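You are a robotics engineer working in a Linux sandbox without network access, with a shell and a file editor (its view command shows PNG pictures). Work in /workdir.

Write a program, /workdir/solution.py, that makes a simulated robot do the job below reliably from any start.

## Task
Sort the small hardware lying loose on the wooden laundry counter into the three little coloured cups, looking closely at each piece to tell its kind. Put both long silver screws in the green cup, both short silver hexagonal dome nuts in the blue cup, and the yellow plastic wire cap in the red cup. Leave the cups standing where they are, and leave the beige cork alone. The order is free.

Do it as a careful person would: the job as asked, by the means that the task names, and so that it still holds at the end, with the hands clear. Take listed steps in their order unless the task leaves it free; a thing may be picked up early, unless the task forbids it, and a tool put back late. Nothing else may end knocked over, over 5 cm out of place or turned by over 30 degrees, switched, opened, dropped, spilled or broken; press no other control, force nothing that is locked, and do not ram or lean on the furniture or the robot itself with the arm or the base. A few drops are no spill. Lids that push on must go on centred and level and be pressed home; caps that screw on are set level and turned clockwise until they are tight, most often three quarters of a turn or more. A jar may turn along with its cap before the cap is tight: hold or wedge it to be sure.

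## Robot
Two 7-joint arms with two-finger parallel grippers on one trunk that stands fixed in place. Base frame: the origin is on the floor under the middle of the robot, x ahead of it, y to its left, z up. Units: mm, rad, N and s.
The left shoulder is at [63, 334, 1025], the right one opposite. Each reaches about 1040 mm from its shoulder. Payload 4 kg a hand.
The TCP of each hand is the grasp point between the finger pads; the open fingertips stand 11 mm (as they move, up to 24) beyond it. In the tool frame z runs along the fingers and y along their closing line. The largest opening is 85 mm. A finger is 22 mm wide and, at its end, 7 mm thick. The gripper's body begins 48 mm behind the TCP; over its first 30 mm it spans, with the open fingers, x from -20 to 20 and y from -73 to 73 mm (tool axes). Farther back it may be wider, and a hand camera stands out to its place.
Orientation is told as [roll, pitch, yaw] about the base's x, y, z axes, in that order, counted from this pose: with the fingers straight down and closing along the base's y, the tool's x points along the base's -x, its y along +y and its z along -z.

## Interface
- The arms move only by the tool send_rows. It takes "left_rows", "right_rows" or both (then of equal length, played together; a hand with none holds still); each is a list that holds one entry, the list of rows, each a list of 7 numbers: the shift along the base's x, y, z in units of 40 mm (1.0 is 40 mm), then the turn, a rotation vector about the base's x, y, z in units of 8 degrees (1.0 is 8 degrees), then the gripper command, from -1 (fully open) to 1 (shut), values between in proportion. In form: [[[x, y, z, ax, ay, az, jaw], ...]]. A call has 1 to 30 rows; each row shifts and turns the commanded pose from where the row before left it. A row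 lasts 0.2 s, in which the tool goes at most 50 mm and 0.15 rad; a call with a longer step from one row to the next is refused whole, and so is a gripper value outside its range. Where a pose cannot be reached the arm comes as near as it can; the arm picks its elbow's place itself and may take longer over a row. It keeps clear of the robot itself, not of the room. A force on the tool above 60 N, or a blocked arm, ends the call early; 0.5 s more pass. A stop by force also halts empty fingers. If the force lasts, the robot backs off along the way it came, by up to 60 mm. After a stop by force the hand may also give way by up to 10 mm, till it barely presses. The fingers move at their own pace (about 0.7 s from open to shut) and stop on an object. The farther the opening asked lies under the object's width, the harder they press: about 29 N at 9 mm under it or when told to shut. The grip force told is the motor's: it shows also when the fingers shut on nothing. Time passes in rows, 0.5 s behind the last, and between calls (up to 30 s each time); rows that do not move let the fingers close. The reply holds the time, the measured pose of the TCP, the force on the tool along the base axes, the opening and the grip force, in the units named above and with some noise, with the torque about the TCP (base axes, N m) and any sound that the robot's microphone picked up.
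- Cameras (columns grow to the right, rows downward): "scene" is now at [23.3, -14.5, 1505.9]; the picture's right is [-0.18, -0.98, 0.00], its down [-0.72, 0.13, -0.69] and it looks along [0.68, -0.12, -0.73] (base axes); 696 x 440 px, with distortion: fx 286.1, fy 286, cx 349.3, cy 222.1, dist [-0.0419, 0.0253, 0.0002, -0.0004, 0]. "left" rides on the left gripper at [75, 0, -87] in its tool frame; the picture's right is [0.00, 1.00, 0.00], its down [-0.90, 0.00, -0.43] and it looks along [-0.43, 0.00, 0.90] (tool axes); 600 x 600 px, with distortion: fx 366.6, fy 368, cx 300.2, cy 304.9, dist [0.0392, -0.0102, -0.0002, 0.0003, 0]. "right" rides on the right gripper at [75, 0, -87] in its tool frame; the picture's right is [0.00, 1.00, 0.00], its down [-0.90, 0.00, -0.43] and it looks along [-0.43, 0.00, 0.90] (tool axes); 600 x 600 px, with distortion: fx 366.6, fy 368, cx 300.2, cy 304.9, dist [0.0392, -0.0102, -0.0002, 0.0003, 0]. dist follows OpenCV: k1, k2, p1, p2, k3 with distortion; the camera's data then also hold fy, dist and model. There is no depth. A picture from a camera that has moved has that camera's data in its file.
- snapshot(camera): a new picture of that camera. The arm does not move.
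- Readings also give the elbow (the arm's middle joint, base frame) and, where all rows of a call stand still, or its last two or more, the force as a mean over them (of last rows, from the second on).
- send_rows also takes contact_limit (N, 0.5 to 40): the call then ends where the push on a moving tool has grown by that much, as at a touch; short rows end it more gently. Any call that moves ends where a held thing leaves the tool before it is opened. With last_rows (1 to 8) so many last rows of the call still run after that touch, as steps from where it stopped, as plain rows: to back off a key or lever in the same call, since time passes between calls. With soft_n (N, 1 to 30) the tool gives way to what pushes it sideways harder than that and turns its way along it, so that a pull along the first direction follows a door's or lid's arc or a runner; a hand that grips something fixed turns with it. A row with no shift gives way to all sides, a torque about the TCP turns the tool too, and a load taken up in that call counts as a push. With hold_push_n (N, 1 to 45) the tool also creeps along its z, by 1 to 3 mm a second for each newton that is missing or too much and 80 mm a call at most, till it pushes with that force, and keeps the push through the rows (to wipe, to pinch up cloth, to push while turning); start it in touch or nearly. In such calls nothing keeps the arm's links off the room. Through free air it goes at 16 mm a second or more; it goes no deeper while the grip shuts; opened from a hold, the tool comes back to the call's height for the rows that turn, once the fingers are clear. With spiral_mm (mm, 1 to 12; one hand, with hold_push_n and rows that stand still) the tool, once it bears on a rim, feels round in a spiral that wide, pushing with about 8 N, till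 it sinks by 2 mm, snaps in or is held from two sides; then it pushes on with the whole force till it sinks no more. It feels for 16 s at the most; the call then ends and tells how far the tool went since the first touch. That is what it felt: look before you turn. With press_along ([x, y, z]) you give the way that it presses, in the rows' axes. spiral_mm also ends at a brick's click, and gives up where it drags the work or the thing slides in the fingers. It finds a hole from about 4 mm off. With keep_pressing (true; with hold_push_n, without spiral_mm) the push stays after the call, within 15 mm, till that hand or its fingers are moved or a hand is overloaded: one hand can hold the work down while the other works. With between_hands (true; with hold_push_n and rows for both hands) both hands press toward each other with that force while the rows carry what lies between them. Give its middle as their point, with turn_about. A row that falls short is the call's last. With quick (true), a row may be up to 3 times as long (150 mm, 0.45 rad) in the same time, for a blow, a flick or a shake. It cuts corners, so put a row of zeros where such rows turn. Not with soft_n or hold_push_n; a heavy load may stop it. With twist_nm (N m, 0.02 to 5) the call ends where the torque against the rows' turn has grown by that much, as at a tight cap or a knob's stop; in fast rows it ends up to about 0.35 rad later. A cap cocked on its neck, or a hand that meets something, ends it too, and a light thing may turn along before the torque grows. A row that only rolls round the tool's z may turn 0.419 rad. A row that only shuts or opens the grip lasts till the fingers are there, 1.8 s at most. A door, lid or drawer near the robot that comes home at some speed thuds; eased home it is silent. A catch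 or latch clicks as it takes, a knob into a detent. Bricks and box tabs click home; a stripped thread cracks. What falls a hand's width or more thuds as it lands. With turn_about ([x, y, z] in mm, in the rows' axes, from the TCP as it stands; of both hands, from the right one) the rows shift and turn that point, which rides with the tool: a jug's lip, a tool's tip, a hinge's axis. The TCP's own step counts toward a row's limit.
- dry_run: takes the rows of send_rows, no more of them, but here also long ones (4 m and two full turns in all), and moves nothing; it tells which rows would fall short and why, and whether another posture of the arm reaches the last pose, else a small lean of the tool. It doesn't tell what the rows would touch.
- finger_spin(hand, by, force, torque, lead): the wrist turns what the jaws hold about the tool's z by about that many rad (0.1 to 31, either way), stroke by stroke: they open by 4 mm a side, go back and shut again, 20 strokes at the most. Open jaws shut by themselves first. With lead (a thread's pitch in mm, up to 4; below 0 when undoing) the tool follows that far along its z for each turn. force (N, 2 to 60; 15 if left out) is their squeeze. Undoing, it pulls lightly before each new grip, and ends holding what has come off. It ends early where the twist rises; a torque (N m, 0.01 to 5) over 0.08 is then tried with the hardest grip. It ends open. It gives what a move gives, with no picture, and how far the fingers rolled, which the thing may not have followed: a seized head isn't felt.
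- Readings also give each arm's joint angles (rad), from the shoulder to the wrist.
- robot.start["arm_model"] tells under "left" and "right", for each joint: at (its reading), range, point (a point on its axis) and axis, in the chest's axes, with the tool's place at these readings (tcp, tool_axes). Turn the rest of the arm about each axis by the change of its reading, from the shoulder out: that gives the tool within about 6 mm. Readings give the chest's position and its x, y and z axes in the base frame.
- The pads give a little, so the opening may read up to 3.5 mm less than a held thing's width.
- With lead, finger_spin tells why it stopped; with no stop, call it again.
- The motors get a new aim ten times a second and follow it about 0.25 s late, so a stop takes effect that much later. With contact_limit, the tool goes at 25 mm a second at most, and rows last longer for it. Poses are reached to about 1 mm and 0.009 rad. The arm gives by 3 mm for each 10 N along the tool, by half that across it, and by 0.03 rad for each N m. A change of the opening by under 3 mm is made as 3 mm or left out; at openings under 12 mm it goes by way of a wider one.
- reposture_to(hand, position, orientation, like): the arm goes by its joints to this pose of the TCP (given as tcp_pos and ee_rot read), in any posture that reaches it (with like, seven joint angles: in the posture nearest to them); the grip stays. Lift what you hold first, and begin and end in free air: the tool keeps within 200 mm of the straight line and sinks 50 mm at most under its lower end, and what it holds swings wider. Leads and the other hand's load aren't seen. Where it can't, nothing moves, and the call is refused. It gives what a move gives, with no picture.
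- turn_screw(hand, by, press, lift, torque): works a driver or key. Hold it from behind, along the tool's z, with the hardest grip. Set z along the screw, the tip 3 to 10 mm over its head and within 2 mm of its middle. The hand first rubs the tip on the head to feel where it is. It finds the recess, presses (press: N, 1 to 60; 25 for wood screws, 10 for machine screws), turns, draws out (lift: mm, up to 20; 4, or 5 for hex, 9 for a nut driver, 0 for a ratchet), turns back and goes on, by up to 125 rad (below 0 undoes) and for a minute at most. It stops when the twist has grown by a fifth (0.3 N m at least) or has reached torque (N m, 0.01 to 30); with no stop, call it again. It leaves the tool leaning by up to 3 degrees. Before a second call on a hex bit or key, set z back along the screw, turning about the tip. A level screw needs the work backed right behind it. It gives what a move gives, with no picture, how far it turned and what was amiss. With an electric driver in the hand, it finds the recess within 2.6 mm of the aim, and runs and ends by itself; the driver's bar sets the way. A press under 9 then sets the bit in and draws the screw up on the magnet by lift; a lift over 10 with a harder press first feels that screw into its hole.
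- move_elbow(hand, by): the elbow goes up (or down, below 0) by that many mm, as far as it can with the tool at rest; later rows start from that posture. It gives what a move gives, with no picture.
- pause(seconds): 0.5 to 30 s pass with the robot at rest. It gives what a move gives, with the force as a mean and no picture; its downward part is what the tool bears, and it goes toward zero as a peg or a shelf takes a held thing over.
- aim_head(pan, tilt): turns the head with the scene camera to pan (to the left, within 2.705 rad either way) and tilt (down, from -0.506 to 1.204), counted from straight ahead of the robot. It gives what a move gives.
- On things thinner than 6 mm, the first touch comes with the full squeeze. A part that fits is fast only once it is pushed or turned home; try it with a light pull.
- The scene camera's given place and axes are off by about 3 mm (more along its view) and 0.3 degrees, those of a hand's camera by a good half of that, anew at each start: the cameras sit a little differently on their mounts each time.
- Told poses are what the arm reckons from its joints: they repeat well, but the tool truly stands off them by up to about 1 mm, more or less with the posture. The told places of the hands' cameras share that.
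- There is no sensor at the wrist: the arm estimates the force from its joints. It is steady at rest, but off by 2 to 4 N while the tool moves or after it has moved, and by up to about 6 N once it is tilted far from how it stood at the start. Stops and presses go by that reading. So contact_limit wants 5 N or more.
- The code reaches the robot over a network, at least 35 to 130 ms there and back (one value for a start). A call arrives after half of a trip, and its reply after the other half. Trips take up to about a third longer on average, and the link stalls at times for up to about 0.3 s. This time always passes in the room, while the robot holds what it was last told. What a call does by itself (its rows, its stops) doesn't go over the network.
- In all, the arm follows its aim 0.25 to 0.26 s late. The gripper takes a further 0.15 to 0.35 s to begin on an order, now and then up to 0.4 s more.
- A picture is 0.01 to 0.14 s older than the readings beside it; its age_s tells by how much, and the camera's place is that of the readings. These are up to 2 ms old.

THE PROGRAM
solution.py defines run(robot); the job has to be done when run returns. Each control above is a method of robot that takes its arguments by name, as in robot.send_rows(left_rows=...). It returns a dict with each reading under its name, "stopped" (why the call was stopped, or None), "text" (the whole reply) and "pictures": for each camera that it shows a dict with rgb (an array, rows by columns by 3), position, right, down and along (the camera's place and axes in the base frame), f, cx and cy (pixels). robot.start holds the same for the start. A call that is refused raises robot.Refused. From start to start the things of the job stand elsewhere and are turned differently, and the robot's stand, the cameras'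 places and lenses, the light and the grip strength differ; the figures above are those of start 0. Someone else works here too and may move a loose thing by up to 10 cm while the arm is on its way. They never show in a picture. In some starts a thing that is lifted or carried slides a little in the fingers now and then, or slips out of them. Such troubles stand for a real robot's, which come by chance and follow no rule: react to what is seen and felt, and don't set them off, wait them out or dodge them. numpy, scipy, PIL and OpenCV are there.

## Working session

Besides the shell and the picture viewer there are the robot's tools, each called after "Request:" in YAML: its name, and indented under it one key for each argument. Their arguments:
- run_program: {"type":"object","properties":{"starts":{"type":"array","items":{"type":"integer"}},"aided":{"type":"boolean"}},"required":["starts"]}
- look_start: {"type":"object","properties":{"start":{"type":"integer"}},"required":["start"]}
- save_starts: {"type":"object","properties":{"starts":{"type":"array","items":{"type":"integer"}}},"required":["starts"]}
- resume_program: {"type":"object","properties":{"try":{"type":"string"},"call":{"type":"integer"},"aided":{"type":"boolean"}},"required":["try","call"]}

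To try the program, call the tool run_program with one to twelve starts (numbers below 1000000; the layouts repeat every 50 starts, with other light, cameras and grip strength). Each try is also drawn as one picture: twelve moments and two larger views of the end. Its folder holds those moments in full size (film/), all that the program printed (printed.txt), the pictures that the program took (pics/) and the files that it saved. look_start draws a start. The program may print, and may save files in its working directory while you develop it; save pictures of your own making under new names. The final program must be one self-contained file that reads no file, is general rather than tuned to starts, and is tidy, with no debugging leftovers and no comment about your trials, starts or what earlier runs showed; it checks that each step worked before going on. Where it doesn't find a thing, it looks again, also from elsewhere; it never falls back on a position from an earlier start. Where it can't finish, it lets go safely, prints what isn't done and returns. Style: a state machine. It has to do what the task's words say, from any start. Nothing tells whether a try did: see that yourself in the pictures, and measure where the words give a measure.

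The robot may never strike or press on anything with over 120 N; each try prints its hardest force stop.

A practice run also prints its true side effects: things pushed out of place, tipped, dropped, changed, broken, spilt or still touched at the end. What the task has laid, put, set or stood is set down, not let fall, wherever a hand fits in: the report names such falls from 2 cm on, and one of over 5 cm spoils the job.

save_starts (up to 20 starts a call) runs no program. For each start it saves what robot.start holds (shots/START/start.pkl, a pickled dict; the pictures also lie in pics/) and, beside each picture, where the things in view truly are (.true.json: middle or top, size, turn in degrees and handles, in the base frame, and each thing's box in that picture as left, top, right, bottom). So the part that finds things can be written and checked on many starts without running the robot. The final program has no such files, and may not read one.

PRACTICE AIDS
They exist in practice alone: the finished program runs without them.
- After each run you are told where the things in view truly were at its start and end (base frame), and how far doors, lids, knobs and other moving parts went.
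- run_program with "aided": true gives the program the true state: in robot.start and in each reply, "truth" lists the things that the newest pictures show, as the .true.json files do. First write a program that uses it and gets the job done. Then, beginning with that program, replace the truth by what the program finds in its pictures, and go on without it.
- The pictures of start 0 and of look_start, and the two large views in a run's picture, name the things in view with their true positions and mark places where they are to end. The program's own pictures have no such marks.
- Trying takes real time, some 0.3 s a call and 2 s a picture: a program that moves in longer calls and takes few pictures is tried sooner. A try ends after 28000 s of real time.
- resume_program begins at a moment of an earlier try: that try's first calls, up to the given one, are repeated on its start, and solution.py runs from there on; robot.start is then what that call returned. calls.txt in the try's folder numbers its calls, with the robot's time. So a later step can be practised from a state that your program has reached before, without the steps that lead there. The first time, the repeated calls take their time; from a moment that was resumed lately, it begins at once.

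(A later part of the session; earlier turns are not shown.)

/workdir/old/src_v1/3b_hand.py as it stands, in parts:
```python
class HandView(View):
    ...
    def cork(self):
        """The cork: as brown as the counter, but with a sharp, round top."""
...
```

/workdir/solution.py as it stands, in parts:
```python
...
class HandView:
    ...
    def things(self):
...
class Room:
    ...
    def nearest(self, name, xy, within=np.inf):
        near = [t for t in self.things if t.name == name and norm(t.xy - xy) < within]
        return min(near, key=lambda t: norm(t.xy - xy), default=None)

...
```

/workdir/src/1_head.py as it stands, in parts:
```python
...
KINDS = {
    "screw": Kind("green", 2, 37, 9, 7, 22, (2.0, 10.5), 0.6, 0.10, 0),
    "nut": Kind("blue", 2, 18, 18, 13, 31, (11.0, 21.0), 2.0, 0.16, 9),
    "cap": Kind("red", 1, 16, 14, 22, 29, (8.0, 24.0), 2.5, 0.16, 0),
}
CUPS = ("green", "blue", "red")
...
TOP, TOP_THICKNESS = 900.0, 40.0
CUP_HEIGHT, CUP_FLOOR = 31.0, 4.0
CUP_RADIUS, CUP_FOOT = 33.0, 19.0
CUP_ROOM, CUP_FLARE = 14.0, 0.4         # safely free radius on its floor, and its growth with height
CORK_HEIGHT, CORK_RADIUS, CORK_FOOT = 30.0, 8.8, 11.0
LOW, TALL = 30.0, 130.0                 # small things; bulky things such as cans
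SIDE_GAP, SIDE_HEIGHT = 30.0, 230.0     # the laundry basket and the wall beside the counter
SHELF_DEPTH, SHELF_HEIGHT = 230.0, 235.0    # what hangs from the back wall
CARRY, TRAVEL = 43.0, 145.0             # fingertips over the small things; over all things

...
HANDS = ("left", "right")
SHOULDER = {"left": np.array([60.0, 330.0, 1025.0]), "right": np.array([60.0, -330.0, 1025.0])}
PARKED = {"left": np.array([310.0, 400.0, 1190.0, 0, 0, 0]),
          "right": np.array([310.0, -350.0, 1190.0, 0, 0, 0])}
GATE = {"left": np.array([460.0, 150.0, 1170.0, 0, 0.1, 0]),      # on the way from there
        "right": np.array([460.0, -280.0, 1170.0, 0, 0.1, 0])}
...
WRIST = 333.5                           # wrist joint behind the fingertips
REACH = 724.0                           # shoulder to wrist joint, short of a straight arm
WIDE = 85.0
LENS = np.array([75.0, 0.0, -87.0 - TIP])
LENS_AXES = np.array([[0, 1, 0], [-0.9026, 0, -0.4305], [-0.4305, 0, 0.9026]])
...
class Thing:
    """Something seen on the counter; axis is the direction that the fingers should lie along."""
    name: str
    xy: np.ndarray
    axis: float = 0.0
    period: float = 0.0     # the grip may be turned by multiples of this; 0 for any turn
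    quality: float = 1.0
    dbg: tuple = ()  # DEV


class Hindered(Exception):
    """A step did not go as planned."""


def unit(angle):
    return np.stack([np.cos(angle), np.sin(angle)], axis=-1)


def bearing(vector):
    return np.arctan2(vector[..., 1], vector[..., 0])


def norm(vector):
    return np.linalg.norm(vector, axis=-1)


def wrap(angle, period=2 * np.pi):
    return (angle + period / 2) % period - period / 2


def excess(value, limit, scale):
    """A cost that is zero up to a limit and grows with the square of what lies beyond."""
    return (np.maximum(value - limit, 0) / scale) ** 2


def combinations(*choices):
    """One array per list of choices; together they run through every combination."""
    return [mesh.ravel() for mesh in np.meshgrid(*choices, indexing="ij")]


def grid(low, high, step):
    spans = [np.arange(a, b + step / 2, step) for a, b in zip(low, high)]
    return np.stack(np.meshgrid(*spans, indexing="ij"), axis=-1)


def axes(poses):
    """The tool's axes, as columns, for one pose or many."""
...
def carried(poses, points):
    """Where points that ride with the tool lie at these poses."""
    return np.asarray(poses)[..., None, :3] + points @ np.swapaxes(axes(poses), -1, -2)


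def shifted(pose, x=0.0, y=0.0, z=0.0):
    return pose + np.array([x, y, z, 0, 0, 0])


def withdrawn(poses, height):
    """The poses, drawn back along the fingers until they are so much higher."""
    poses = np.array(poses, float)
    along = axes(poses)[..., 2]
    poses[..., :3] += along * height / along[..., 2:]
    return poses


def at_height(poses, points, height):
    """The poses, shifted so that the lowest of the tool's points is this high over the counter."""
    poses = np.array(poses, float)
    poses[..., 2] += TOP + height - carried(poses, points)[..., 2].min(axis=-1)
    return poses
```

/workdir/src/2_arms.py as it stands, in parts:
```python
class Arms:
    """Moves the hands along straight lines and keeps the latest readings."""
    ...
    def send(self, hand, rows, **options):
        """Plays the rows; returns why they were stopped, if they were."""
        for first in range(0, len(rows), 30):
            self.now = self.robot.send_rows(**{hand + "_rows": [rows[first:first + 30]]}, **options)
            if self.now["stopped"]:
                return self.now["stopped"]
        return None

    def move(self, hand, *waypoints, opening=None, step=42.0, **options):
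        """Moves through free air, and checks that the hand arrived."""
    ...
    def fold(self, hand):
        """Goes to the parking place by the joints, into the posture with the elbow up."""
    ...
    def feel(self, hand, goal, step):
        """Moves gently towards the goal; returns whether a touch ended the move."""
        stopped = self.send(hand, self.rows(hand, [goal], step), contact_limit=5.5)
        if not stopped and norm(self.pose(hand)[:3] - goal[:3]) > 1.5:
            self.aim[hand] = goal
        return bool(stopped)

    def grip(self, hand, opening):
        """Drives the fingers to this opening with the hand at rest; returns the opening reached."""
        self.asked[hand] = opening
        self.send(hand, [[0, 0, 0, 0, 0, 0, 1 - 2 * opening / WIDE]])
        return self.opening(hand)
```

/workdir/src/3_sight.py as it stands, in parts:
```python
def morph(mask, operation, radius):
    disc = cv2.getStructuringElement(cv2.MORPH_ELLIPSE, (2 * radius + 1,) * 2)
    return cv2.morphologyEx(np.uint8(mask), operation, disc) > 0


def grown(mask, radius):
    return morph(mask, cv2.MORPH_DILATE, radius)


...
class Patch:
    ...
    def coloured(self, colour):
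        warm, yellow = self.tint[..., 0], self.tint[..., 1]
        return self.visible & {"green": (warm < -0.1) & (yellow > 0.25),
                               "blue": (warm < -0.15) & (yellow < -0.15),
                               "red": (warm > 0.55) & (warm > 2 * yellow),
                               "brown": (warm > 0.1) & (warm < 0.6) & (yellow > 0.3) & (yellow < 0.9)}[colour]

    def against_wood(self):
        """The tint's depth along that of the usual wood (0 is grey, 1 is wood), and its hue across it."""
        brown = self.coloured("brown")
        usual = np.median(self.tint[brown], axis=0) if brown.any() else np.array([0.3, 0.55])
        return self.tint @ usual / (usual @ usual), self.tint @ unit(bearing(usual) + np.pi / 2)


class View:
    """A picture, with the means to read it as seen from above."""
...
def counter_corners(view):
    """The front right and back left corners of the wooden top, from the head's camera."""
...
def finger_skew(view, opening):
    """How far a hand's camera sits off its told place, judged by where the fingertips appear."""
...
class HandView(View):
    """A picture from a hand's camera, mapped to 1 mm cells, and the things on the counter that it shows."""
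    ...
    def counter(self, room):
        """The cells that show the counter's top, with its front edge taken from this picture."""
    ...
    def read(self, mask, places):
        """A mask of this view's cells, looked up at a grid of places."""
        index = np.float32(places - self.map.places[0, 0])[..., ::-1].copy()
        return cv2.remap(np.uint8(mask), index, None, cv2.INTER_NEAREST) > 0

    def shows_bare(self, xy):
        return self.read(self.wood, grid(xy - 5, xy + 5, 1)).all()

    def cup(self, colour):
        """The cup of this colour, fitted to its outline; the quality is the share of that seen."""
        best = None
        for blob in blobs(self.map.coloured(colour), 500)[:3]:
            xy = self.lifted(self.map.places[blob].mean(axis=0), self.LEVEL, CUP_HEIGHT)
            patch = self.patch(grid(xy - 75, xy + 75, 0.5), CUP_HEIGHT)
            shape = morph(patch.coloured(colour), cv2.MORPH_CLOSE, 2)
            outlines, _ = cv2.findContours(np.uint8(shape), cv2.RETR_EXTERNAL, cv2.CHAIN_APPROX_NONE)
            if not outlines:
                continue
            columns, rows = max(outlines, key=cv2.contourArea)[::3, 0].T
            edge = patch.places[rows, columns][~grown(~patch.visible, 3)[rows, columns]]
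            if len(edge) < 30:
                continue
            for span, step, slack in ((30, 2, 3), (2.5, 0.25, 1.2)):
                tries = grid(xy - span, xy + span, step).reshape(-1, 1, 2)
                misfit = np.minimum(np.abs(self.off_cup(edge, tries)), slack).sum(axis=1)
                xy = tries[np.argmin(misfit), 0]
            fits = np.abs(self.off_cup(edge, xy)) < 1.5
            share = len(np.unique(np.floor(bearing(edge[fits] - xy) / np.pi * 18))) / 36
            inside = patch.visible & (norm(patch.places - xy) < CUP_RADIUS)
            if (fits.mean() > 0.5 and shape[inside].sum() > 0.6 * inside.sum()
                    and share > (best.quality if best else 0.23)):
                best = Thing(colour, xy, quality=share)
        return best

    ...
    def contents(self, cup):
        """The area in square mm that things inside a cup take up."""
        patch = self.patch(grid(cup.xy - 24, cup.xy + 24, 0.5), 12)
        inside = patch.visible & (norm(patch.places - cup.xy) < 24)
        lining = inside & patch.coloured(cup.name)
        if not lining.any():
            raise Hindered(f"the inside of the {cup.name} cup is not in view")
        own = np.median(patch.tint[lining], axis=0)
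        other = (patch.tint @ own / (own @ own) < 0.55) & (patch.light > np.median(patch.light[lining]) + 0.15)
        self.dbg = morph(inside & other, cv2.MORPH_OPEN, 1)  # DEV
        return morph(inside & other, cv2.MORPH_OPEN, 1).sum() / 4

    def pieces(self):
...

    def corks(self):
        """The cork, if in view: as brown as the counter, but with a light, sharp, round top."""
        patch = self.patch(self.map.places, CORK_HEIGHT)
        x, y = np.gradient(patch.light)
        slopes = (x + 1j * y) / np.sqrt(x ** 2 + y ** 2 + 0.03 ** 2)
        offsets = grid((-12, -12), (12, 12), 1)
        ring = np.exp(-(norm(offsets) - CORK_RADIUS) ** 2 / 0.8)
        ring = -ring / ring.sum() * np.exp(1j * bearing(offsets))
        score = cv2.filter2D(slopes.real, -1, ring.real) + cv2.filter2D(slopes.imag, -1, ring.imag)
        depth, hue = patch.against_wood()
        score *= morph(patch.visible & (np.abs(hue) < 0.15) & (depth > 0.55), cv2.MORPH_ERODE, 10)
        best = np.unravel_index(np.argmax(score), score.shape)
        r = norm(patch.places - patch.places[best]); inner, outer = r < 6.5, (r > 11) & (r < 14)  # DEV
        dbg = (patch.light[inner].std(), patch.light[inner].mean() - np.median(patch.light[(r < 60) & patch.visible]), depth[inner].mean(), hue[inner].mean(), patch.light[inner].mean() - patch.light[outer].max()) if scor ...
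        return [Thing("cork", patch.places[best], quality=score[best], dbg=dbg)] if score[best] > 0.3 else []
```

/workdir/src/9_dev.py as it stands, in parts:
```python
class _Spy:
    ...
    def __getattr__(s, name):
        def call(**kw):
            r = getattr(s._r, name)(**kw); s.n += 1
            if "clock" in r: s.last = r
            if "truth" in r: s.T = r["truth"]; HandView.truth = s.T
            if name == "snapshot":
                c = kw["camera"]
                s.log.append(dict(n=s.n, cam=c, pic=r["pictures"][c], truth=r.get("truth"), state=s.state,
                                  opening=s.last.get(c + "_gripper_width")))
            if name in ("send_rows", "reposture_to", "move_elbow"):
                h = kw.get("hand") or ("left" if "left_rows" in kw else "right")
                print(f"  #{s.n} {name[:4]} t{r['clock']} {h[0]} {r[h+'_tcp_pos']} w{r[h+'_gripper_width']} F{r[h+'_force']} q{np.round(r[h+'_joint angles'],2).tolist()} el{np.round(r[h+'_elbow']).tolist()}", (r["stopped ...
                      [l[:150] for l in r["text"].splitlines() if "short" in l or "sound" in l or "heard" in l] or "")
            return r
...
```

```bash
cd /workdir; python3 - <<'E'
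s=open('src/3_sight.py').read()
a=s.index("    def corks(self):")
s=s[:a]+'''    def corks(self):
        """The cork, if in view: as brown as the counter, but with a light, sharp, round top."""
        patch = self.patch(self.map.places, CORK_HEIGHT)
        x, y = np.gradient(patch.light - cv2.GaussianBlur(patch.light, (0, 0), 2))
        slopes = (x + 1j * y) / np.sqrt(x ** 2 + y ** 2 + 0.03 ** 2)
        offsets = grid((-12, -12), (12, 12), 1)
        ring = np.exp(-(norm(offsets) - CORK_RADIUS) ** 2 / 0.8)
        ring = -ring / ring.sum() * np.exp(1j * bearing(offsets))
        score = cv2.filter2D(slopes.real, -1, ring.real) + cv2.filter2D(slopes.imag, -1, ring.imag)
        depth, hue = patch.against_wood()
        score *= morph(patch.visible & (np.abs(hue) < 0.15) & (depth > 0.55), cv2.MORPH_ERODE, 10)
        best = np.unravel_index(np.argmax(score), score.shape)
        return [Thing("cork", patch.places[best], quality=score[best])] if score[best] > 0.47 else []
'''
s=s.replace('''        """The area in square mm that things inside a cup take up."""''','''        """The area in square mm that things inside a cup take up, and its middle."""''')
s=s.replace('''        self.dbg = morph(inside & other, cv2.MORPH_OPEN, 1)  # DEV
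        return morph(inside & other, cv2.MORPH_OPEN, 1).sum() / 4
''','''        taken = patch.places[morph(inside & other, cv2.MORPH_OPEN, 1)]
        return Contents(len(taken) / 4, taken.mean(axis=0) - cup.xy if len(taken) else np.zeros(2))
''')
open('src/3_sight.py','w').write(s)
s=open('src/1_head.py').read()
s=s.replace("    dbg: tuple = ()  # DEV\n","""    dbg: tuple = ()  # DEV


@dataclass
class Contents:
    \"\"\"What lies in a cup: the area that it takes up, and its middle from the cup's.\"\"\"
    area: float
    middle: np.ndarray
""")
s=s.replace("(11.0, 21.0)","(9.0, 21.0)")
open('src/1_head.py','w').write(s)
E
cat > src/4_room.py <<'E'


class Room:
    """What is known of the counter: its edges, the things on it and the space that they take."""
    CELL = 2.0

    def __init__(self, low, high):
        self.low, self.high = low, high     # corners of the top: front right, back left
        self.cells = grid(low - 150, high + 150, self.CELL)
        self.seen = np.zeros(self.cells.shape[:2], bool)
        self.bare = np.zeros(self.cells.shape[:2], bool)
        self.things = []

    def named(self, *names):
        return [thing for thing in self.things if thing.name in names]

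    def cup(self, colour):
        return next(iter(self.named(colour)), None)

    def inset(self, xy):
        """How far places lie inside the counter's edges."""
        return np.minimum(xy - self.low, self.high - xy).min(axis=-1)

    def absorb(self, view):
        """Brings up to date what is believed about the part of the counter that a view shows."""
        self.things = [old for old in self.things if old.name == "cork" or not view.shows_bare(old.xy)]
        for new in view.things:
            if new.name in CUPS:
                same = self.named(new.name)
                if same and new.quality < same[0].quality and not 6 < norm(new.xy - same[0].xy) < 150:
                    continue
            else:
                rivals = self.named(*KINDS) if new.name in KINDS else self.named(new.name)
                same = [old for old in rivals if norm(old.xy - new.xy) < 12 and old not in view.things]
            self.things = [old for old in self.things if old not in same] + [new]
        self.seen |= view.read(view.top, self.cells)
        self.bare |= view.read(view.bare, self.cells)

    def off(self, thing):
        """How far each cell lies from a piece or the cork."""
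        kind = KINDS.get(thing.name)
        radius, half = (kind.width / 2, (kind.length - kind.width) / 2) if kind else (CORK_FOOT, 0)
        offset = self.cells - thing.xy
        along = np.clip(offset @ unit(thing.axis), -half, half)
        return norm(offset - along[..., None] * unit(thing.axis)) - radius

    def obstacles(self, without):
        """Layers of obstacles other than the cups: their height, and each cell's distance from them."""
        clutter = self.seen & ~self.bare & (self.inset(self.cells) > 10)
        for cup in self.named(*CUPS):
            clutter &= norm(self.cells - cup.xy) > CUP_RADIUS + 6
        small = self.named(*KINDS, "cork")
        for thing in small:
            clutter &= self.off(thing) > 6
        tall = morph(clutter & grown(morph(clutter, cv2.MORPH_OPEN, 7), 15), cv2.MORPH_CLOSE, 12)
        low = morph(clutter, cv2.MORPH_OPEN, 1)
        for thing in small:
            if thing is not without:
                low |= self.off(thing) < 0
        y = self.cells[..., 1]
        sides = (y < self.low[1] - SIDE_GAP) | (y > self.high[1] + SIDE_GAP)
        return [(height, self.CELL * np.minimum(cv2.distanceTransform(np.uint8(~mask), cv2.DIST_L2, 5), 500))
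                for height, mask in ((LOW, low), (TALL, tall), (SIDE_HEIGHT, sides))]


def hand_balls(opening):
    """Balls (x, y, z from the fingertips, and radius) that cover the hand and its cameras."""
    half = opening / 2
    side = [(7, half + 3, -4, 5), (-7, half + 3, -4, 5), (5, half + 6, -16, 8), (-5, half + 6, -16, 8),
            (0, half + 7, -32, 13), (0, half + 10, -52, 17), (0, half / 2 + 28, -74, 20),
            (0, half / 4 + 43, -98, 20), (0, 48, -118, 20), (62, 25, -175, 26)]
    middle = [(0, 0, -125, 40), (0, 0, -170, 46), (0, 0, -220, 46), (0, 0, -270, 46),
              (0, 0, -WRIST, 55), (78, 0, -124, 25)]
    return np.array(side + [(x, -y, z, r) for x, y, z, r in side] + middle, float)


def finger_corners(opening):
    """Outer corners of the fingers' ends, from the fingertips."""
    ups = (0, 4, 8, 11, 15, 19, 24, 33, 44)
    outs = opening / 2 + np.interp(ups, (0, 11, 22, 33, 44), (7, 13, 13, 14, 18))
    return np.array([(x, side * out, -up) for up, out in zip(ups, outs) for x in (-11, 11) for side in (-1, 1)])


def cheapest(poses, cost):
    return poses[np.argmin(cost)], cost.min()


class Planner:
    """Chooses a hand's poses by cost: within reach, clear of obstacles, leaning no more than needed."""
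    IMPOSSIBLE = 1000.0

    def __init__(self, room, hand, without=None):
        self.room, self.hand = room, hand
        self.layers = room.obstacles(without)
        self.cups = [cup for cup in room.named(*CUPS) if cup is not without]

    def outward(self, xy):
        return bearing(xy - SHOULDER[self.hand][:2])

    def clearance(self, poses, opening):
        """The least gap between the hand at each pose and the obstacles."""
        balls = hand_balls(opening)
        centres = carried(poses, balls[:, :3])
        places, heights = centres[..., :2], centres[..., 2] - TOP
        index = np.rint((places - self.room.cells[0, 0]) / Room.CELL).astype(int)
        rows, columns = np.moveaxis(np.clip(index, 0, np.array(self.room.seen.shape) - 1), -1, 0)
        gaps = [(distance[rows, columns], heights - height) for height, distance in self.layers]
        gaps.append((self.room.high[0] - SHELF_DEPTH - places[..., 0], SHELF_HEIGHT - heights))
        walls = np.interp(heights, (0, CUP_HEIGHT), (CUP_FOOT + 2, CUP_RADIUS + 1))
        gaps += [(norm(places - cup.xy) - walls, heights - CUP_HEIGHT) for cup in self.cups]
        return (np.min([np.hypot(*np.maximum(gap, 0)) for gap in gaps], axis=0) - balls[:, 3]).min(axis=-1)

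    def cost(self, poses, opening):
        """What speaks against each pose, for the arm and for the things around."""
        wrists = poses[..., :3] - WRIST * axes(poses)[..., 2]
        outward = self.outward(poses[..., :2])
        twist = np.abs(poses[..., 3] - outward)
        inward = -np.sum(poses[..., 4:] * unit(outward), axis=-1)
        other = PARKED["left" if self.hand == "right" else "right"]
        apart = np.minimum(norm(poses[..., :2] - other[:2]), norm(wrists[..., :2] - other[:2]))
        barred = (norm(wrists - SHOULDER[self.hand]) > REACH) | (twist > 2.1) | (inward > 0.2) | (apart < 250)
        gap = self.clearance(poses, opening)
        return self.IMPOSSIBLE * barred + excess(16, gap, 6) + excess(3, gap, 1) + 0.2 * twist ** 2

    def view(self, xy, aside):
        """A pose that has a place well in the picture, from above it or so far aside; and its cost."""
        pitch, roll, back = combinations(np.arange(0, 0.81, 0.05), np.arange(-0.4, 0.41, 0.1),
                                         np.arange(0, 241, 15))
        zero = np.zeros(len(pitch))
        poses = np.c_[zero, zero, zero + TOP + TRAVEL, zero, pitch, roll]
        eye = np.clip(xy + aside, self.room.low + 20, self.room.high)
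        poses[:, :2] = eye - back[:, None] * unit(self.outward(eye)) - carried(poses, LENS[None])[:, 0, :2]
        rays = ((np.r_[xy, TOP] - carried(poses, LENS[None])) @ axes(poses) @ LENS_AXES.T)[:, 0]
        slant = np.abs(rays[:, :2] / rays[:, 2:] + [0, 0.15])
        return cheapest(poses, self.cost(poses, WIDE) + excess(slant, [0.45, 0.3], 0.1).sum(axis=1)
                        + 8 * (pitch - 0.25) ** 2 + 12 * roll ** 2 + back / 30)

    def raised(self, pose, opening):
        """A pose at travel height from which a straight line leads down to this one."""
        back, side = combinations(np.arange(0, 151, 10), np.arange(-60, 61, 20))
        outward = self.outward(pose[:2])
        poses = np.tile(pose, (len(back), 1))
        poses[:, :2] += side[:, None] * unit(outward + np.pi / 2) - back[:, None] * unit(outward)
        poses[:, 2] = max(pose[2], TOP + TRAVEL)
        ways = np.linspace(pose, poses, 6)[1:]
        return cheapest(poses, self.cost(ways, opening).sum(axis=0) + np.hypot(back, side) / 50)[0]

    def grasp(self, piece, bias, failed):
        """The pose in which the fingers touch the counter on both sides of a piece; and its cost.

        The middle of the fingers should come to stand past the piece by the bias. Headings that
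        have failed before are avoided.
        """
        kind = KINDS[piece.name]
        outward = self.outward(piece.xy)
        headings = outward + wrap(piece.axis - outward + np.arange(0, 6.28, piece.period or np.pi / 9))
        heading, pitch, roll, past = combinations(headings[np.abs(headings - outward) < 2.1],
                                                  np.arange(-10, 11) * 0.06, np.arange(-6, 7) * 0.05,
                                                  np.arange(-3, 4) * 2.0)
        lean = pitch[:, None] * unit(heading) + roll[:, None] * unit(heading + np.pi / 2)
        poses = np.c_[piece.xy + past[:, None] * unit(heading), np.zeros(len(heading)), heading, lean]
        poses = at_height(poses, finger_corners(kind.opening)[:4], 0)
        under = 11 * np.abs(pitch) - past * pitch       # the gap that a leaning finger leaves at the piece
        cost = (self.cost(poses, kind.opening) + self.cost(withdrawn(poses, CARRY), kind.opening)
                + (pitch / 0.25) ** 2 + (roll / kind.roll) ** 2 + (roll / kind.roll / 1.5) ** 4
                + (under / 2.5) ** 2 + ((past - bias) / 6) ** 2)
        return cheapest(poses, cost + sum(4.0 * (np.abs(wrap(heading - old)) < 0.4) for old in failed))

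    def release(self, cup, kind, load, opening, contents):
        """The deepest pose that keeps the fingers and their load off a cup's wall; and its cost."""
        outward = self.outward(cup.xy)
        turn, lean, ahead = combinations(np.arange(-6, 7) * np.pi / 12, np.arange(0, 0.86, 0.04),
                                         np.arange(-9, 13, 1.5))
        poses = np.c_[cup.xy + ahead[:, None] * unit(outward), np.zeros(len(turn)),
                      outward + turn, lean[:, None] * unit(outward)]
        points = np.r_[load, finger_corners(opening)]
        places = carried(poses, points)
        wall = CUP_FLOOR + (norm(places[..., :2] - cup.xy) - CUP_ROOM) / CUP_FLARE
        taken = contents.area > TRACE
        lowest = np.clip(wall, CUP_FLOOR + taken * kind.height + 1.5, CUP_HEIGHT + 3)
        poses[:, 2] = TOP + (lowest - places[..., 2]).max(axis=1)
        middle = carried(poses, load).mean(axis=1) - np.r_[cup.xy, TOP + CUP_FLOOR]
        crowded = excess(kind.spacing / (2 - taken), norm(middle[:, :2] - taken * contents.middle), 5)
        cost = (self.cost(poses, opening) + self.cost(at_height(poses, points, CARRY), opening)
                + (middle[:, 2] / 10) ** 2 + excess(middle[:, 2], 17, 2) + excess(norm(middle[:, :2]), 5, 3)
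                + (lean / 0.45) ** 2 + (lean / 0.6) ** 4 + crowded)
        return cheapest(poses, cost)

    def rest(self, gripped, opening):
        """A pose like the one of a grip, at a free place on the counter that both hands reach."""
        middle = np.array([self.room.low[0] + 130, 0])
        x, y, turn = combinations(np.arange(-70, 151, 20), np.arange(-200, 201, 20), np.arange(-4, 5) * 0.3)
        lean = norm(gripped[4:]) * unit(bearing(gripped[4:]) + turn)
        poses = np.c_[middle + np.c_[x, y], np.full(len(x), gripped[2]), gripped[3] + turn, lean]
        roomy = excess(35, self.clearance(poses, opening), 10)
        return cheapest(poses, self.cost(poses, opening) + roomy + np.hypot(x, y) / 50 + np.abs(turn))[0]

    def route(self, start, goal, opening, shun):
        """Waypoints for a low carry that keeps from the counter's edge and passes beside the things to shun."""
        part, side, turned, up = combinations((0.25, 0.5, 0.75), np.arange(-160, 161, 20),
                                              (0, 0.25, 0.5, 0.75, 1), (0, TRAVEL - CARRY))
        vias = start + (goal - start) * np.c_[part, part, part, turned, part, part]
        vias[:, :3] += np.c_[side[:, None] * unit(bearing(goal[:2] - start[:2]) + np.pi / 2), up]
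        ways = np.r_[np.linspace(start, vias, 16)[1:], np.linspace(vias, goal, 16)[:-1]]
        cost = self.cost(ways, opening)
        cost = cost.max(axis=0) + cost.mean(axis=0) + excess(70, self.room.inset(ways[..., :2]), 15).mean(axis=0)
        for thing in shun:
            room = 35 + (CUP_RADIUS if thing.name in CUPS else CORK_FOOT)
            cost += excess(room, norm(ways[..., :2] - thing.xy).min(axis=0), 15)
        return cheapest(vias, cost + np.abs(side) / 60 + np.abs(turned - part) + up / 8)[0], goal
E
cat > src/5_job.py <<'E'


class State(Enum):
    PREPARE = auto()
    SURVEY = auto()
    CHOOSE = auto()
    SEARCH = auto()
    INSPECT_CUP = auto()
    INSPECT_PIECE = auto()
    APPROACH = auto()
    GRASP = auto()
    CARRY = auto()
    RELEASE = auto()
    CONFIRM = auto()
    SET_DOWN = auto()
    RECOVER = auto()
    FINISH = auto()


class Sorter:
    """The state machine. Each state is the method of its name, which returns the next state."""
    TRIES_PER_PLACE, TRIES, CARRIES, TROUBLES = 5, 30, 4, 30

    def __init__(self, robot):
        self.robot = robot
        self.arms = Arms(robot)
        self.skews = {hand: [] for hand in HANDS}
        self.room = None
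        self.unseen = []        # places still to be surveyed
        self.lookouts = []      # places to look at, and from how far aside, while something is missing
        self.tried = []         # places where a piece was gone for
        self.failed = []        # grasp poses that did not end with the piece in the fingers
        self.sorted = {name: 0 for name in KINDS}
        self.troubles = 0
        self.hand = None        # the hand that is over the counter
        self.piece = None       # the piece in work
        self.contents = None    # of its cup, before it goes in
        self.goal = None        # the planned pose of its grasp or release
        self.gripped = None     # the pose in which it was gripped, while it is carried
        self.carries = 0
        self.let_go = False     # whether it was let go inside its cup

    def run(self):
        state = State.PREPARE
        while state is not State.FINISH:
            try:
                state = getattr(self, state.name.lower())()
            except (Hindered, self.robot.Refused) as trouble:
                print(f"{state.name.lower()}: {trouble}")
                self.troubles += 1
                state = State.RECOVER if self.troubles < self.TROUBLES else State.FINISH
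        self.finish()

    # Moving and looking.

    def rise(self):
        """Takes the working hand up to travel height, with its fingers as they are."""
        pose = self.arms.pose(self.hand)
        if pose[2] < TOP + TRAVEL - 5:
            clear = withdrawn(pose, max(TOP + CARRY - pose[2], 0))
            self.arms.move(self.hand, clear, Planner(self.room, self.hand).raised(clear, self.arms.asked[self.hand]))

    def park(self):
        if self.hand:
            self.rise()
            self.arms.send(self.hand, self.arms.rows(self.hand, [GATE[self.hand]], 42))
            self.arms.fold(self.hand)
            self.hand = None

    def travel(self, hand, pose, opening):
        """Brings a hand to a high pose over the counter, with the other one parked."""
        if hand == self.hand:
            self.rise()
            self.arms.move(hand, pose, opening=opening)
        else:
            self.park()
            self.hand = hand
            self.arms.move(hand, GATE[hand], pose, opening=opening)

    def glance(self, calibrate=False):
        """Takes a picture with the working hand and notes what it shows."""
        picture = self.robot.snapshot(camera=self.hand)["pictures"][self.hand]
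        opening, skews = self.arms.opening(self.hand), self.skews[self.hand]
        if calibrate:
            skews.append(finger_skew(View(picture), opening))
        view = HandView(picture, opening, np.median(skews or [np.zeros(2)], axis=0), self.room)
        self.room.absorb(view)
        return view

    def look(self, xy, aside=(0, 0), hand=None):
        """Looks down on a place, with the hand that suits; the given or the working one is preferred."""
        plans = {each: Planner(self.room, each).view(xy, aside) for each in HANDS}
        hand = min(HANDS, key=lambda each: plans[each][1] - 10 * (each == hand) - 1.5 * (each == self.hand))
        if plans[hand][1] > Planner.IMPOSSIBLE:
            raise Hindered(f"no camera reaches over {xy.round()}")
        self.travel(hand, plans[hand][0], WIDE)
        return self.glance()

    def sweep(self, depths, columns):
        """Places across the counter from right to left, at these depths behind its front edge."""
        ys = np.linspace(self.room.low[1] + 170, self.room.high[1] - 130, columns)
        return [np.array([self.room.low[0] + depth, y])
                for n, y in enumerate(ys) for depth in depths[::(-1) ** n]]

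    def plan_search(self, *places):
        """Lines up views of these places from above and all round, and then of the whole counter."""
        places = [*places, *(cup.xy for cup in self.room.named(*CUPS))]
        around = [(xy, 150 * unit(angle)) for xy in places for angle in np.pi / 4 + np.arange(4) * np.pi / 2]
        whole = [(xy, (0, 0)) for xy in self.sweep((40, 210, 400), 5)]
        self.lookouts = [(xy, (0, 0)) for xy in places[:1]] + around[:4] + whole + around[4:]

    # The piece in work.

    @property
    def kind(self):
        return KINDS[self.piece.name]

    def earlier_tries(self, piece):
        return sum(norm(place - piece.xy) < 15 for place in self.tried)

    def underside(self, pose):
        """The outline of the piece's underside, in the frame of the hand that grips it at this pose."""
        ring = unit(np.arange(8) * np.pi / 4) * [self.kind.length / 2, self.kind.width / 2]
        ring = self.piece.xy + ring @ unit(self.piece.axis + np.array([0, np.pi / 2]))
        return (np.c_[ring, np.full(8, TOP)] - pose[:3]) @ axes(pose)

    def plan_release(self, hand, gripped, opening):
        cup = self.room.cup(self.kind.cup)
        if cup is None:
            return None, np.inf
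        return Planner(self.room, hand, cup).release(cup, self.kind, self.underside(gripped), opening, self.contents)

    def plan_grasp(self):
        """The hand and pose that serve best to take the piece and bring it to its cup."""
        bias = self.kind.spacing / 2 * (-1) ** self.sorted[self.piece.name]
        failed = [pose[3] for pose in self.failed if norm(pose[:2] - self.piece.xy) < 20]
        plans = []
        for hand in HANDS:
            pose, cost = Planner(self.room, hand, self.piece).grasp(self.piece, bias, failed)
            if cost < Planner.IMPOSSIBLE:
                onward = self.plan_release(hand, pose, loosened(self.kind.width - 2))[1]
                plans.append((cost + min(onward, HANDOVER) + 0.5 * (hand != self.hand), hand, pose))
                print("   plan", self.piece.name, hand, pose.round(2), round(cost, 1), round(onward, 1))  # DEV
        if not plans:
            raise Hindered(f"the {self.piece.name} is out of reach")
        return min(plans, key=lambda plan: plan[0])[1:]

    def holding(self):
        return self.gripped is not None and self.arms.opening(self.hand) > EMPTY

    def check_hold(self):
        if not self.holding():
            raise Hindered(f"the {self.piece.name} slipped out")

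    def carry_to(self, goal, opening):
        """Takes the piece low over the counter, past the other cups and the cork, to above a pose."""
        points = np.r_[self.underside(self.gripped), finger_corners(opening)]
        here = self.arms.pose(self.hand)
        start, hover = at_height([here, goal], points, CARRY)
        shun = [thing for thing in self.room.named(*CUPS, "cork") if thing.name != self.kind.cup]
        self.arms.move(self.hand, start, *Planner(self.room, self.hand).route(start, hover, opening, shun), step=30)
        self.check_hold()

    def lay_down(self):
        """Lowers the piece till it touches what is under it, and lets go."""
        here = self.arms.pose(self.hand)
        self.arms.feel(self.hand, shifted(here, z=self.gripped[2] - here[2] - 3), 4)
        self.arms.grip(self.hand, loosened(self.arms.opening(self.hand)))
        self.gripped = None

    # The states.

    def prepare(self):
        """Parks both hands, with their cameras ahead, and finds the counter."""
        for hand in HANDS[::(-1) ** self.troubles]:
            self.arms.fold(hand)
        self.robot.aim_head(pan=-0.15 + 0.3 * np.sin(2 * self.troubles), tilt=0.72)
        self.room = Room(*counter_corners(View(self.robot.snapshot(camera="scene")["pictures"]["scene"])))
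        self.unseen = self.sweep((90, 320), 4)
        return State.SURVEY

    def survey(self):
        """Looks over the whole of the counter that is within reach."""
        while self.unseen:
            self.look(self.unseen.pop(0))
        self.plan_search()
        return State.CHOOSE

    def choose(self):
        """Picks the next loose piece, from left to right; searches on if there is none but should be."""
        loose = [piece for piece in self.room.named(*KINDS)
                 if self.room.cup(KINDS[piece.name].cup) and self.earlier_tries(piece) < self.TRIES_PER_PLACE]
        if loose and len(self.tried) < self.TRIES:
            self.piece = min(loose, key=lambda piece: 1000 * self.earlier_tries(piece) - piece.xy[1])
            self.tried.append(self.piece.xy)
            return State.INSPECT_CUP
        return State.SEARCH if self.undone() and self.lookouts and len(self.tried) < self.TRIES else State.FINISH

    def search(self):
        self.look(*self.lookouts.pop(0))
        return State.CHOOSE

    def inspect_cup(self):
        """Checks where the piece's cup stands and what it holds so far."""
        self.contents = Contents(0, np.zeros(2))
        hand, _ = self.plan_grasp()
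        known = self.room.cup(self.kind.cup)
        view = self.look(known.xy, hand=hand)
        cup = view.nearest(known.name, known.xy, 40)
        if cup is None:
            self.room.things = [thing for thing in self.room.things if thing is not known]
            self.plan_search(known.xy)
            return State.CHOOSE
        self.contents = view.contents(cup)
        print("   contents", self.contents)  # DEV
        return State.INSPECT_PIECE

    def inspect_piece(self):
        """Looks at the piece from above, past a cup's rim if need be, to tell its kind and how it lies."""
        again = self.earlier_tries(self.piece) - 1
        aside = 50 * min(again, 1) * unit(2.1 * again)
        for cup in self.room.named(*CUPS):
            away = self.piece.xy - cup.xy
            aside = aside + np.clip(10 * (54 - norm(away)), 0, 150) * unit(bearing(away))
        known = self.piece
        seen = self.look(known.xy, aside, self.hand).nearest(known.name, known.xy, 20)
        if seen is None:
            self.room.things = [thing for thing in self.room.things if thing is not known]
            self.plan_search(known.xy)
            return State.CHOOSE
        self.piece = seen
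        return State.APPROACH

    def approach(self):
        """Hovers over the piece, checks that it is still there and takes its place from close by."""
        hand, self.goal = self.plan_grasp()
        hover = withdrawn(self.goal, CARRY)
        self.travel(hand, Planner(self.room, hand).raised(hover, self.kind.opening), self.kind.opening)
        self.arms.move(hand, hover, contact_limit=12)
        seen = self.glance(calibrate=True).nearest(self.piece.name, self.piece.xy, 8)
        if seen is None and self.piece in self.room.things:
            return State.GRASP
        if seen is None or (seen.name == "screw" and abs(wrap(seen.axis - self.piece.axis, np.pi)) > 0.2):
            self.plan_search(self.piece.xy)
            return State.CHOOSE
        print("   refine", (seen.xy - self.piece.xy).round(1), self.skews[hand][-1].round(1))  # DEV
        self.goal[:2] += seen.xy - self.piece.xy
        self.piece = seen
        return State.GRASP

    def grasp(self):
        """Touches the counter on both sides of the piece, shuts the fingers and lifts."""
        hand, kind = self.hand, self.kind
        self.failed.append(self.goal)
        self.arms.move(hand, withdrawn(self.goal, CARRY - 6), withdrawn(self.goal, LOW + 3))
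        if self.arms.feel(hand, withdrawn(self.goal, 4), 5):
            raise Hindered(f"the fingers met something beside the {self.piece.name}")
        self.arms.feel(hand, shifted(self.goal, z=-8), 1.5)
        print("   touch", (self.arms.pose(hand) - self.goal).round(2))  # DEV
        pose = shifted(self.arms.pose(hand), z=max(kind.tip_gap - (self.goal[2] - TOP), 0.6))
        self.arms.move(hand, pose)
        if not kind.held[0] < self.arms.grip(hand, 0) < kind.held[1]:
            self.arms.grip(hand, kind.opening)
            self.plan_search(self.piece.xy)
            raise Hindered(f"the fingers missed the {self.piece.name}")
        self.failed.pop()
        self.room.things.remove(self.piece)
        self.gripped, self.carries, self.let_go = pose, 0, False
        self.arms.move(hand, withdrawn(pose, CARRY), step=15)
        self.check_hold()
        return State.CARRY

    def carry(self):
        """Carries the piece to its cup, and checks where the cup stands now."""
        self.carries += 1
        opening = loosened(self.arms.opening(self.hand))
        self.goal, cost = self.plan_release(self.hand, self.gripped, opening)
        if cost > HANDOVER or self.carries > self.CARRIES:
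            return State.SET_DOWN
        known = self.room.cup(self.kind.cup)
        self.carry_to(self.goal, opening)
        seen = self.glance().nearest(known.name, known.xy, 6)
        if seen is None:
            self.plan_search(known.xy)
            return State.CARRY
        print("   cup", (seen.xy - known.xy).round(1), round(seen.quality, 2), "cost", round(cost, 1))  # DEV
        self.goal[:2] += seen.xy - known.xy
        return State.RELEASE

    def release(self):
        """Sets the piece down inside the cup and lifts the fingers out."""
        hand, cup = self.hand, self.room.cup(self.kind.cup)
        hover = np.r_[self.goal[:2], self.arms.pose(hand)[2], self.goal[3:]]
        self.arms.move(hand, hover)
        self.arms.feel(hand, self.goal, 5)
        self.check_hold()
        print("   release", self.goal.round(2), (self.arms.pose(hand) - self.goal).round(2), "load", (carried(self.arms.pose(hand), self.underside(self.gripped)).mean(axis=0) - np.r_[cup.xy, TOP + 4]).round(1))  # DEV
        if self.arms.pose(hand)[2] > self.goal[2] + 8 or not self.glance().shows(cup):
            self.arms.move(hand, hover, step=12)
            return State.CARRY
        width = self.arms.opening(hand)
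        self.arms.grip(hand, loosened(width))
        self.gripped, self.let_go = None, True
        self.arms.move(hand, hover, step=12)
        if not self.glance().nearest(cup.name, cup.xy, 10):     # the cup may hang on the fingers
            self.arms.feel(hand, shifted(self.goal, z=3), 5)
            self.arms.grip(hand, max(width + 1, 12))
            self.arms.move(hand, hover, step=12)
        return State.CONFIRM

    def confirm(self):
        """Looks into the cup to see that the piece lies in it."""
        known = self.room.cup(self.kind.cup)
        if known is None:
            return State.CHOOSE
        loose = len(self.room.named(self.piece.name))
        view = self.look(known.xy, hand=self.hand)
        cup = view.nearest(known.name, known.xy, 120)
        area = view.contents(cup).area if cup else 0
        print("   area", area, "before", self.contents.area)  # DEV
        covered = self.let_go and area > TRACE and len(self.room.named(self.piece.name)) <= loose
        if area > self.contents.area + TRACE or covered:
            self.sorted[self.piece.name] += 1
        elif self.let_go:
            self.plan_search(known.xy)
        return State.CHOOSE

    def set_down(self):
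        """Puts the piece on a free place that both hands reach, to be taken anew."""
        opening = loosened(self.arms.opening(self.hand))
        rest = Planner(self.room, self.hand).rest(self.gripped, self.kind.opening)
        self.carry_to(rest, opening)
        self.lay_down()
        self.look(rest[:2], hand=self.hand)
        return State.CHOOSE

    def recover(self):
        """Goes on from wherever a step was hindered."""
        if self.room is None:
            return State.PREPARE
        if self.holding():
            if self.carries <= self.CARRIES:
                return State.CARRY
            self.lay_down()
        if self.gripped is not None:
            self.gripped = None
            place = self.arms.pose(self.hand)[:2]
            self.plan_search(place)
            loose = len(self.room.named(self.piece.name))
            self.look(place, hand=self.hand)
            return State.CHOOSE if len(self.room.named(self.piece.name)) > loose else State.CONFIRM
        self.park()
        return State.SURVEY if self.unseen else State.CHOOSE

    def undone(self):
        """What is not yet in its cup."""
        return [f"{kind.count - self.sorted[name]} of {kind.count} {name}(s) not in the {kind.cup} cup"
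                for name, kind in KINDS.items() if self.sorted[name] < kind.count]

    def finish(self):
        """Lets go of what is still held, takes the hand away and tells how the job stands."""
        try:
            if self.holding():
                self.lay_down()
            self.park()
        except (Hindered, self.robot.Refused) as trouble:
            print(f"The {self.hand} hand could not be parked: {trouble}")
        print("Not done: " + "; ".join(self.undone()) if self.undone() else "All five pieces are in their cups.")


def run(robot):
    Sorter(robot).run()
E
python3 - <<'E'
s=open('/workdir/src/3_sight.py').read()
s=s.replace('''    def cup(self, colour):
        """The cup of''','''    def nearest(self, name, xy, within):
        near = [thing for thing in self.things if thing.name == name and norm(thing.xy - xy) < within]
        return min(near, key=lambda thing: norm(thing.xy - xy), default=None)

    def shows(self, cup):
        """Whether a cup's colour fills what can be seen of the place where it should stand."""
        patch = self.patch(grid(cup.xy - CUP_RADIUS, cup.xy + CUP_RADIUS, 1), CUP_HEIGHT)
        wall = patch.visible & (np.abs(norm(patch.places - cup.xy) - CUP_RADIUS + 7) < 4)
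        return patch.coloured(cup.name)[wall].sum() > 0.6 * wall.sum()

    def cup(self, colour):
        """The cup of''')
open('/workdir/src/3_sight.py','w').write(s)
s=open('/workdir/src/1_head.py').read()
s=s.replace("""CARRY, TRAVEL = 43.0, 145.0 ""","""TRACE = 30.0                            # square mm in a cup that are too little to be a piece
CARRY, TRAVEL = 43.0, 145.0 """)
s=s.replace("WIDE = 85.0\n","WIDE, EMPTY = 85.0, 2.0                 # openings of the fingers\nHANDOVER = 60.0                         # the cost of a release above which the other hand takes over\n")
s+='''

def loosened(width):
    """The opening that lets a piece of this width go, and no more."""
    return max(width + 4.5, 13.0)
'''
open('/workdir/src/1_head.py','w').write(s)
E
sed -i 's/; HandView.truth = s.T//' src/9_dev.py
cat > build.sh <<'E'
cd /workdir/src
cat 1_head.py <(printf '\n\n') 2_arms.py 3_sight.py 4_room.py 5_job.py 9_dev.py | cat -s > /dev/null
python3 - "$1" <<'P'
import sys,re
final=sys.argv[1]=='final'
parts=[open(f).read().strip('\n') for f in ['1_head.py','2_arms.py','3_sight.py','4_room.py','5_job.py']+([] if final else ['9_dev.py'])]
s='\n\n\n'.join(parts)+'\n'
if final: s=''.join(l for l in s.splitlines(True) if not l.rstrip().endswith('# DEV'))
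open('../solution.py','w').write(s)
P
cd ..; python3 -c "import solution"; wc -l solution.py
E
bash build.sh dev; python3 -m pyflakes solution.py 2>&1 | head
```

```text
1141 solution.py
python3.13: No module named pyflakes
```

```bash
cd /workdir; python3 - <<'E'
s=open('src/5_job.py').read()
s=s.replace("""        self.unseen = self.sweep((90, 320), 4)
        return State.SURVEY
""","""        self.unseen = self.sweep((90, 320), 4)
        self.plan_search()
        return State.SURVEY
""")
open('src/5_job.py','w').write(s)
E
bash build.sh dev
```

```text
1142 solution.py
```

Request:
run_program:
  starts: [3,10]
  aided: true

```text
start 3: the program ran to its end; ended at 262 s after 150 calls; force stops 0; side effects: none; picture: runs/010_start3/film.png
truly, at the start (base frame, mm): wood screw middle [527.0, -230.0, 903.0], turned -101.0 degrees; muffin cup middle [807.0, -361.0, 916.0], turned -15.0 degrees; wood screw middle [474.0, 5.0, 903.0], turned 63.0 degrees; cap nut middle [718.0, -420.0, 906.0], turned -120.0 degrees; muffin cup middle [823.0, -157.0, 916.0], turned 170.0 degrees; cap nut middle [794.0, 50.0, 906.0], turned 18.0 degrees; wire cap middle [710.0, -150.0, 911.0], turned -66.0 degrees; muffin cup middle [624.0, -91.0, 916.0], turned -80.0 degrees; cork middle [725.0, 180.0, 915.0], turned 90.0 degrees; spare drawer knob middle [264.0, -600.0, 1292.0], turned 175.0 degrees; wire cap middle [196.0, -600.0, 1226.0], turned -179.0 degrees; door bumper middle [196.0, -600.0, 1153.0], turned 178.0 degrees; spare drawer knob middle [196.0, -600.0, 1292.0], turned 177.0 degrees; shelf pins drawer middle [349.0, -622.0, 1229.0], slid to 0.0 (shut 0.0, open 100.0); nuts drawer middle [349.0, -622.0, 1162.0], slid to 0.0 (shut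 0.0, open 100.0); wire caps drawer middle [230.0, -622.0, 1229.0], slid to 0.0 (shut 0.0, open 100.0)
truly, at the end (base frame, mm): muffin cup middle [807.0, -361.0, 916.0], turned -15.0 degrees; wood screw middle [808.0, -363.0, 909.0], turned 82.0 degrees; muffin cup middle [823.0, -157.0, 916.0], turned 170.0 degrees; wire cap middle [626.0, -90.0, 915.0], turned -56.0 degrees; muffin cup middle [624.0, -91.0, 916.0], turned -80.0 degrees; shelf pin middle [315.0, -600.0, 1217.0], turned 176.0 degrees; cap nut middle [315.0, -600.0, 1155.0], turned -177.0 degrees; felt pad middle [315.0, -600.0, 1283.0], turned 177.0 degrees; shelf pin middle [383.0, -600.0, 1217.0], turned 177.0 degrees; felt pad middle [383.0, -600.0, 1283.0], turned 178.0 degrees; shelf pins drawer middle [349.0, -622.0, 1229.0], slid to 0.0 (shut 0.0, open 100.0); felt pad middle [349.0, -618.0, 1283.0], turned 179.0 degrees; nuts drawer middle [349.0, -622.0, 1162.0], slid to 0.0 (shut 0.0, open 100.0); door bumper middle [196.0, -600.0, 1153.0], turned 178.0 degrees; wire caps drawer middle [230.0, -622.0, 1229.0], slid to 0.0 (shut 0.0, open 100.0); felt pads drawer middle [349.0, -622.0, 1295.0], slid to 0.0 (shut 0.0, open 100.0)
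truly, parts that move: shelf pins drawer slides from 0 (shut) to 100 (open) mm: 0 at the start, 0 to 0 on the way, 0 at the end; nuts drawer slides from 0 (shut) to 100 (open) mm: 0 at the start, 0 to 0 on the way, 0 at the end; wire caps drawer slides from 0 (shut) to 100 (open) mm: 0 at the start, 0 to 0 on the way, 0 at the end; bumpers drawer slides from 0 (shut) to 100 (open) mm: 0 at the start, 0 to 0 on the way, 0 at the end; felt pads drawer slides from 0 (shut) to 100 (open) mm: 0 at the start, 0 to 0 on the way, 0 at the end; left minus contact slides from 0 (shut) to 4 (open) mm: -0 at the start, -0 to -0 on the way, -0 at the end; right minus contact slides from 0 (shut) to 4 (open) mm: -0 at the start, -0 to -0 on the way, -0 at the end; peg drawer slides from 0 (shut) to 450 (open) mm: 0 at the start, 0 to 0 on the way, 0 at the end

start 10: the program ran to its end; ended at 240 s after 147 calls; force stops 0; side effects: none; picture: runs/010_start10/film.png
truly, at the start (base frame, mm): wood screw middle [730.0, -236.0, 903.0], turned 109.0 degrees; muffin cup middle [491.0, -133.0, 916.0], turned -128.0 degrees; wood screw middle [588.0, -80.0, 903.0], turned 75.0 degrees; cap nut middle [719.0, -271.0, 906.0], turned 164.0 degrees; muffin cup middle [730.0, -106.0, 916.0], turned -164.0 degrees; cap nut middle [586.0, 255.0, 906.0], turned 9.0 degrees; wire cap middle [559.0, 169.0, 911.0], turned -44.0 degrees; muffin cup middle [617.0, 92.0, 916.0], turned -98.0 degrees; cork middle [660.0, 251.0, 915.0], turned 90.0 degrees
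truly, at the end (base frame, mm): wood screw middle [488.0, -124.0, 913.0], turned -53.0 degrees; muffin cup middle [491.0, -133.0, 916.0], turned -128.0 degrees; wood screw middle [490.0, -135.0, 910.0], turned 37.0 degrees; muffin cup middle [730.0, -106.0, 916.0], turned -164.0 degrees; wire cap middle [618.0, 92.0, 915.0], turned -49.0 degrees; muffin cup middle [617.0, 92.0, 916.0], turned -98.0 degrees; cap nut middle [315.0, -600.0, 1155.0], turned -177.0 degrees; felt pad middle [315.0, -600.0, 1283.0], turned 177.0 degrees; felt pad middle [383.0, -600.0, 1283.0], turned 178.0 degrees; shelf pins drawer middle [349.0, -622.0, 1229.0], slid to 0.0 (shut 0.0, open 100.0); felt pad middle [349.0, -618.0, 1283.0], turned 179.0 degrees; nuts drawer middle [349.0, -622.0, 1162.0], slid to 0.0 (shut 0.0, open 100.0); wire caps drawer middle [230.0, -622.0, 1229.0], slid to 0.0 (shut 0.0, open 100.0); felt pads drawer middle [349.0, -622.0, 1295.0], slid to 0.0 (shut 0.0, open 100.0); bumpers drawer middle [230.0, -622.0, 1162.0], slid to 0.0 (shut 0.0, open 100.0); knobs drawer middle [230.0, -622.0, 1295.0], slid to 0.0 (shut 0.0, open 100.0)
truly, parts that move: shelf pins drawer slides from 0 (shut) to 100 (open) mm: 0 at the start, 0 to 0 on the way, 0 at the end; nuts drawer slides from 0 (shut) to 100 (open) mm: 0 at the start, 0 to 0 on the way, 0 at the end; felt pads drawer slides from 0 (shut) to 100 (open) mm: 0 at the start, 0 to 0 on the way, 0 at the end; bumpers drawer slides from 0 (shut) to 100 (open) mm: 0 at the start, 0 to 0 on the way, 0 at the end; wire caps drawer slides from 0 (shut) to 100 (open) mm: 0 at the start, 0 to 0 on the way, 0 at the end; right minus contact slides from 0 (shut) to 4 (open) mm: -0 at the start, -0 to -0 on the way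, -0 at the end; left minus contact slides from 0 (shut) to 4 (open) mm: -0 at the start, -0 to -0 on the way, -0 at the end; peg drawer slides from 0 (shut) to 450 (open) mm: 0 at the start, 0 to 0 on the way, 0 at the end
```

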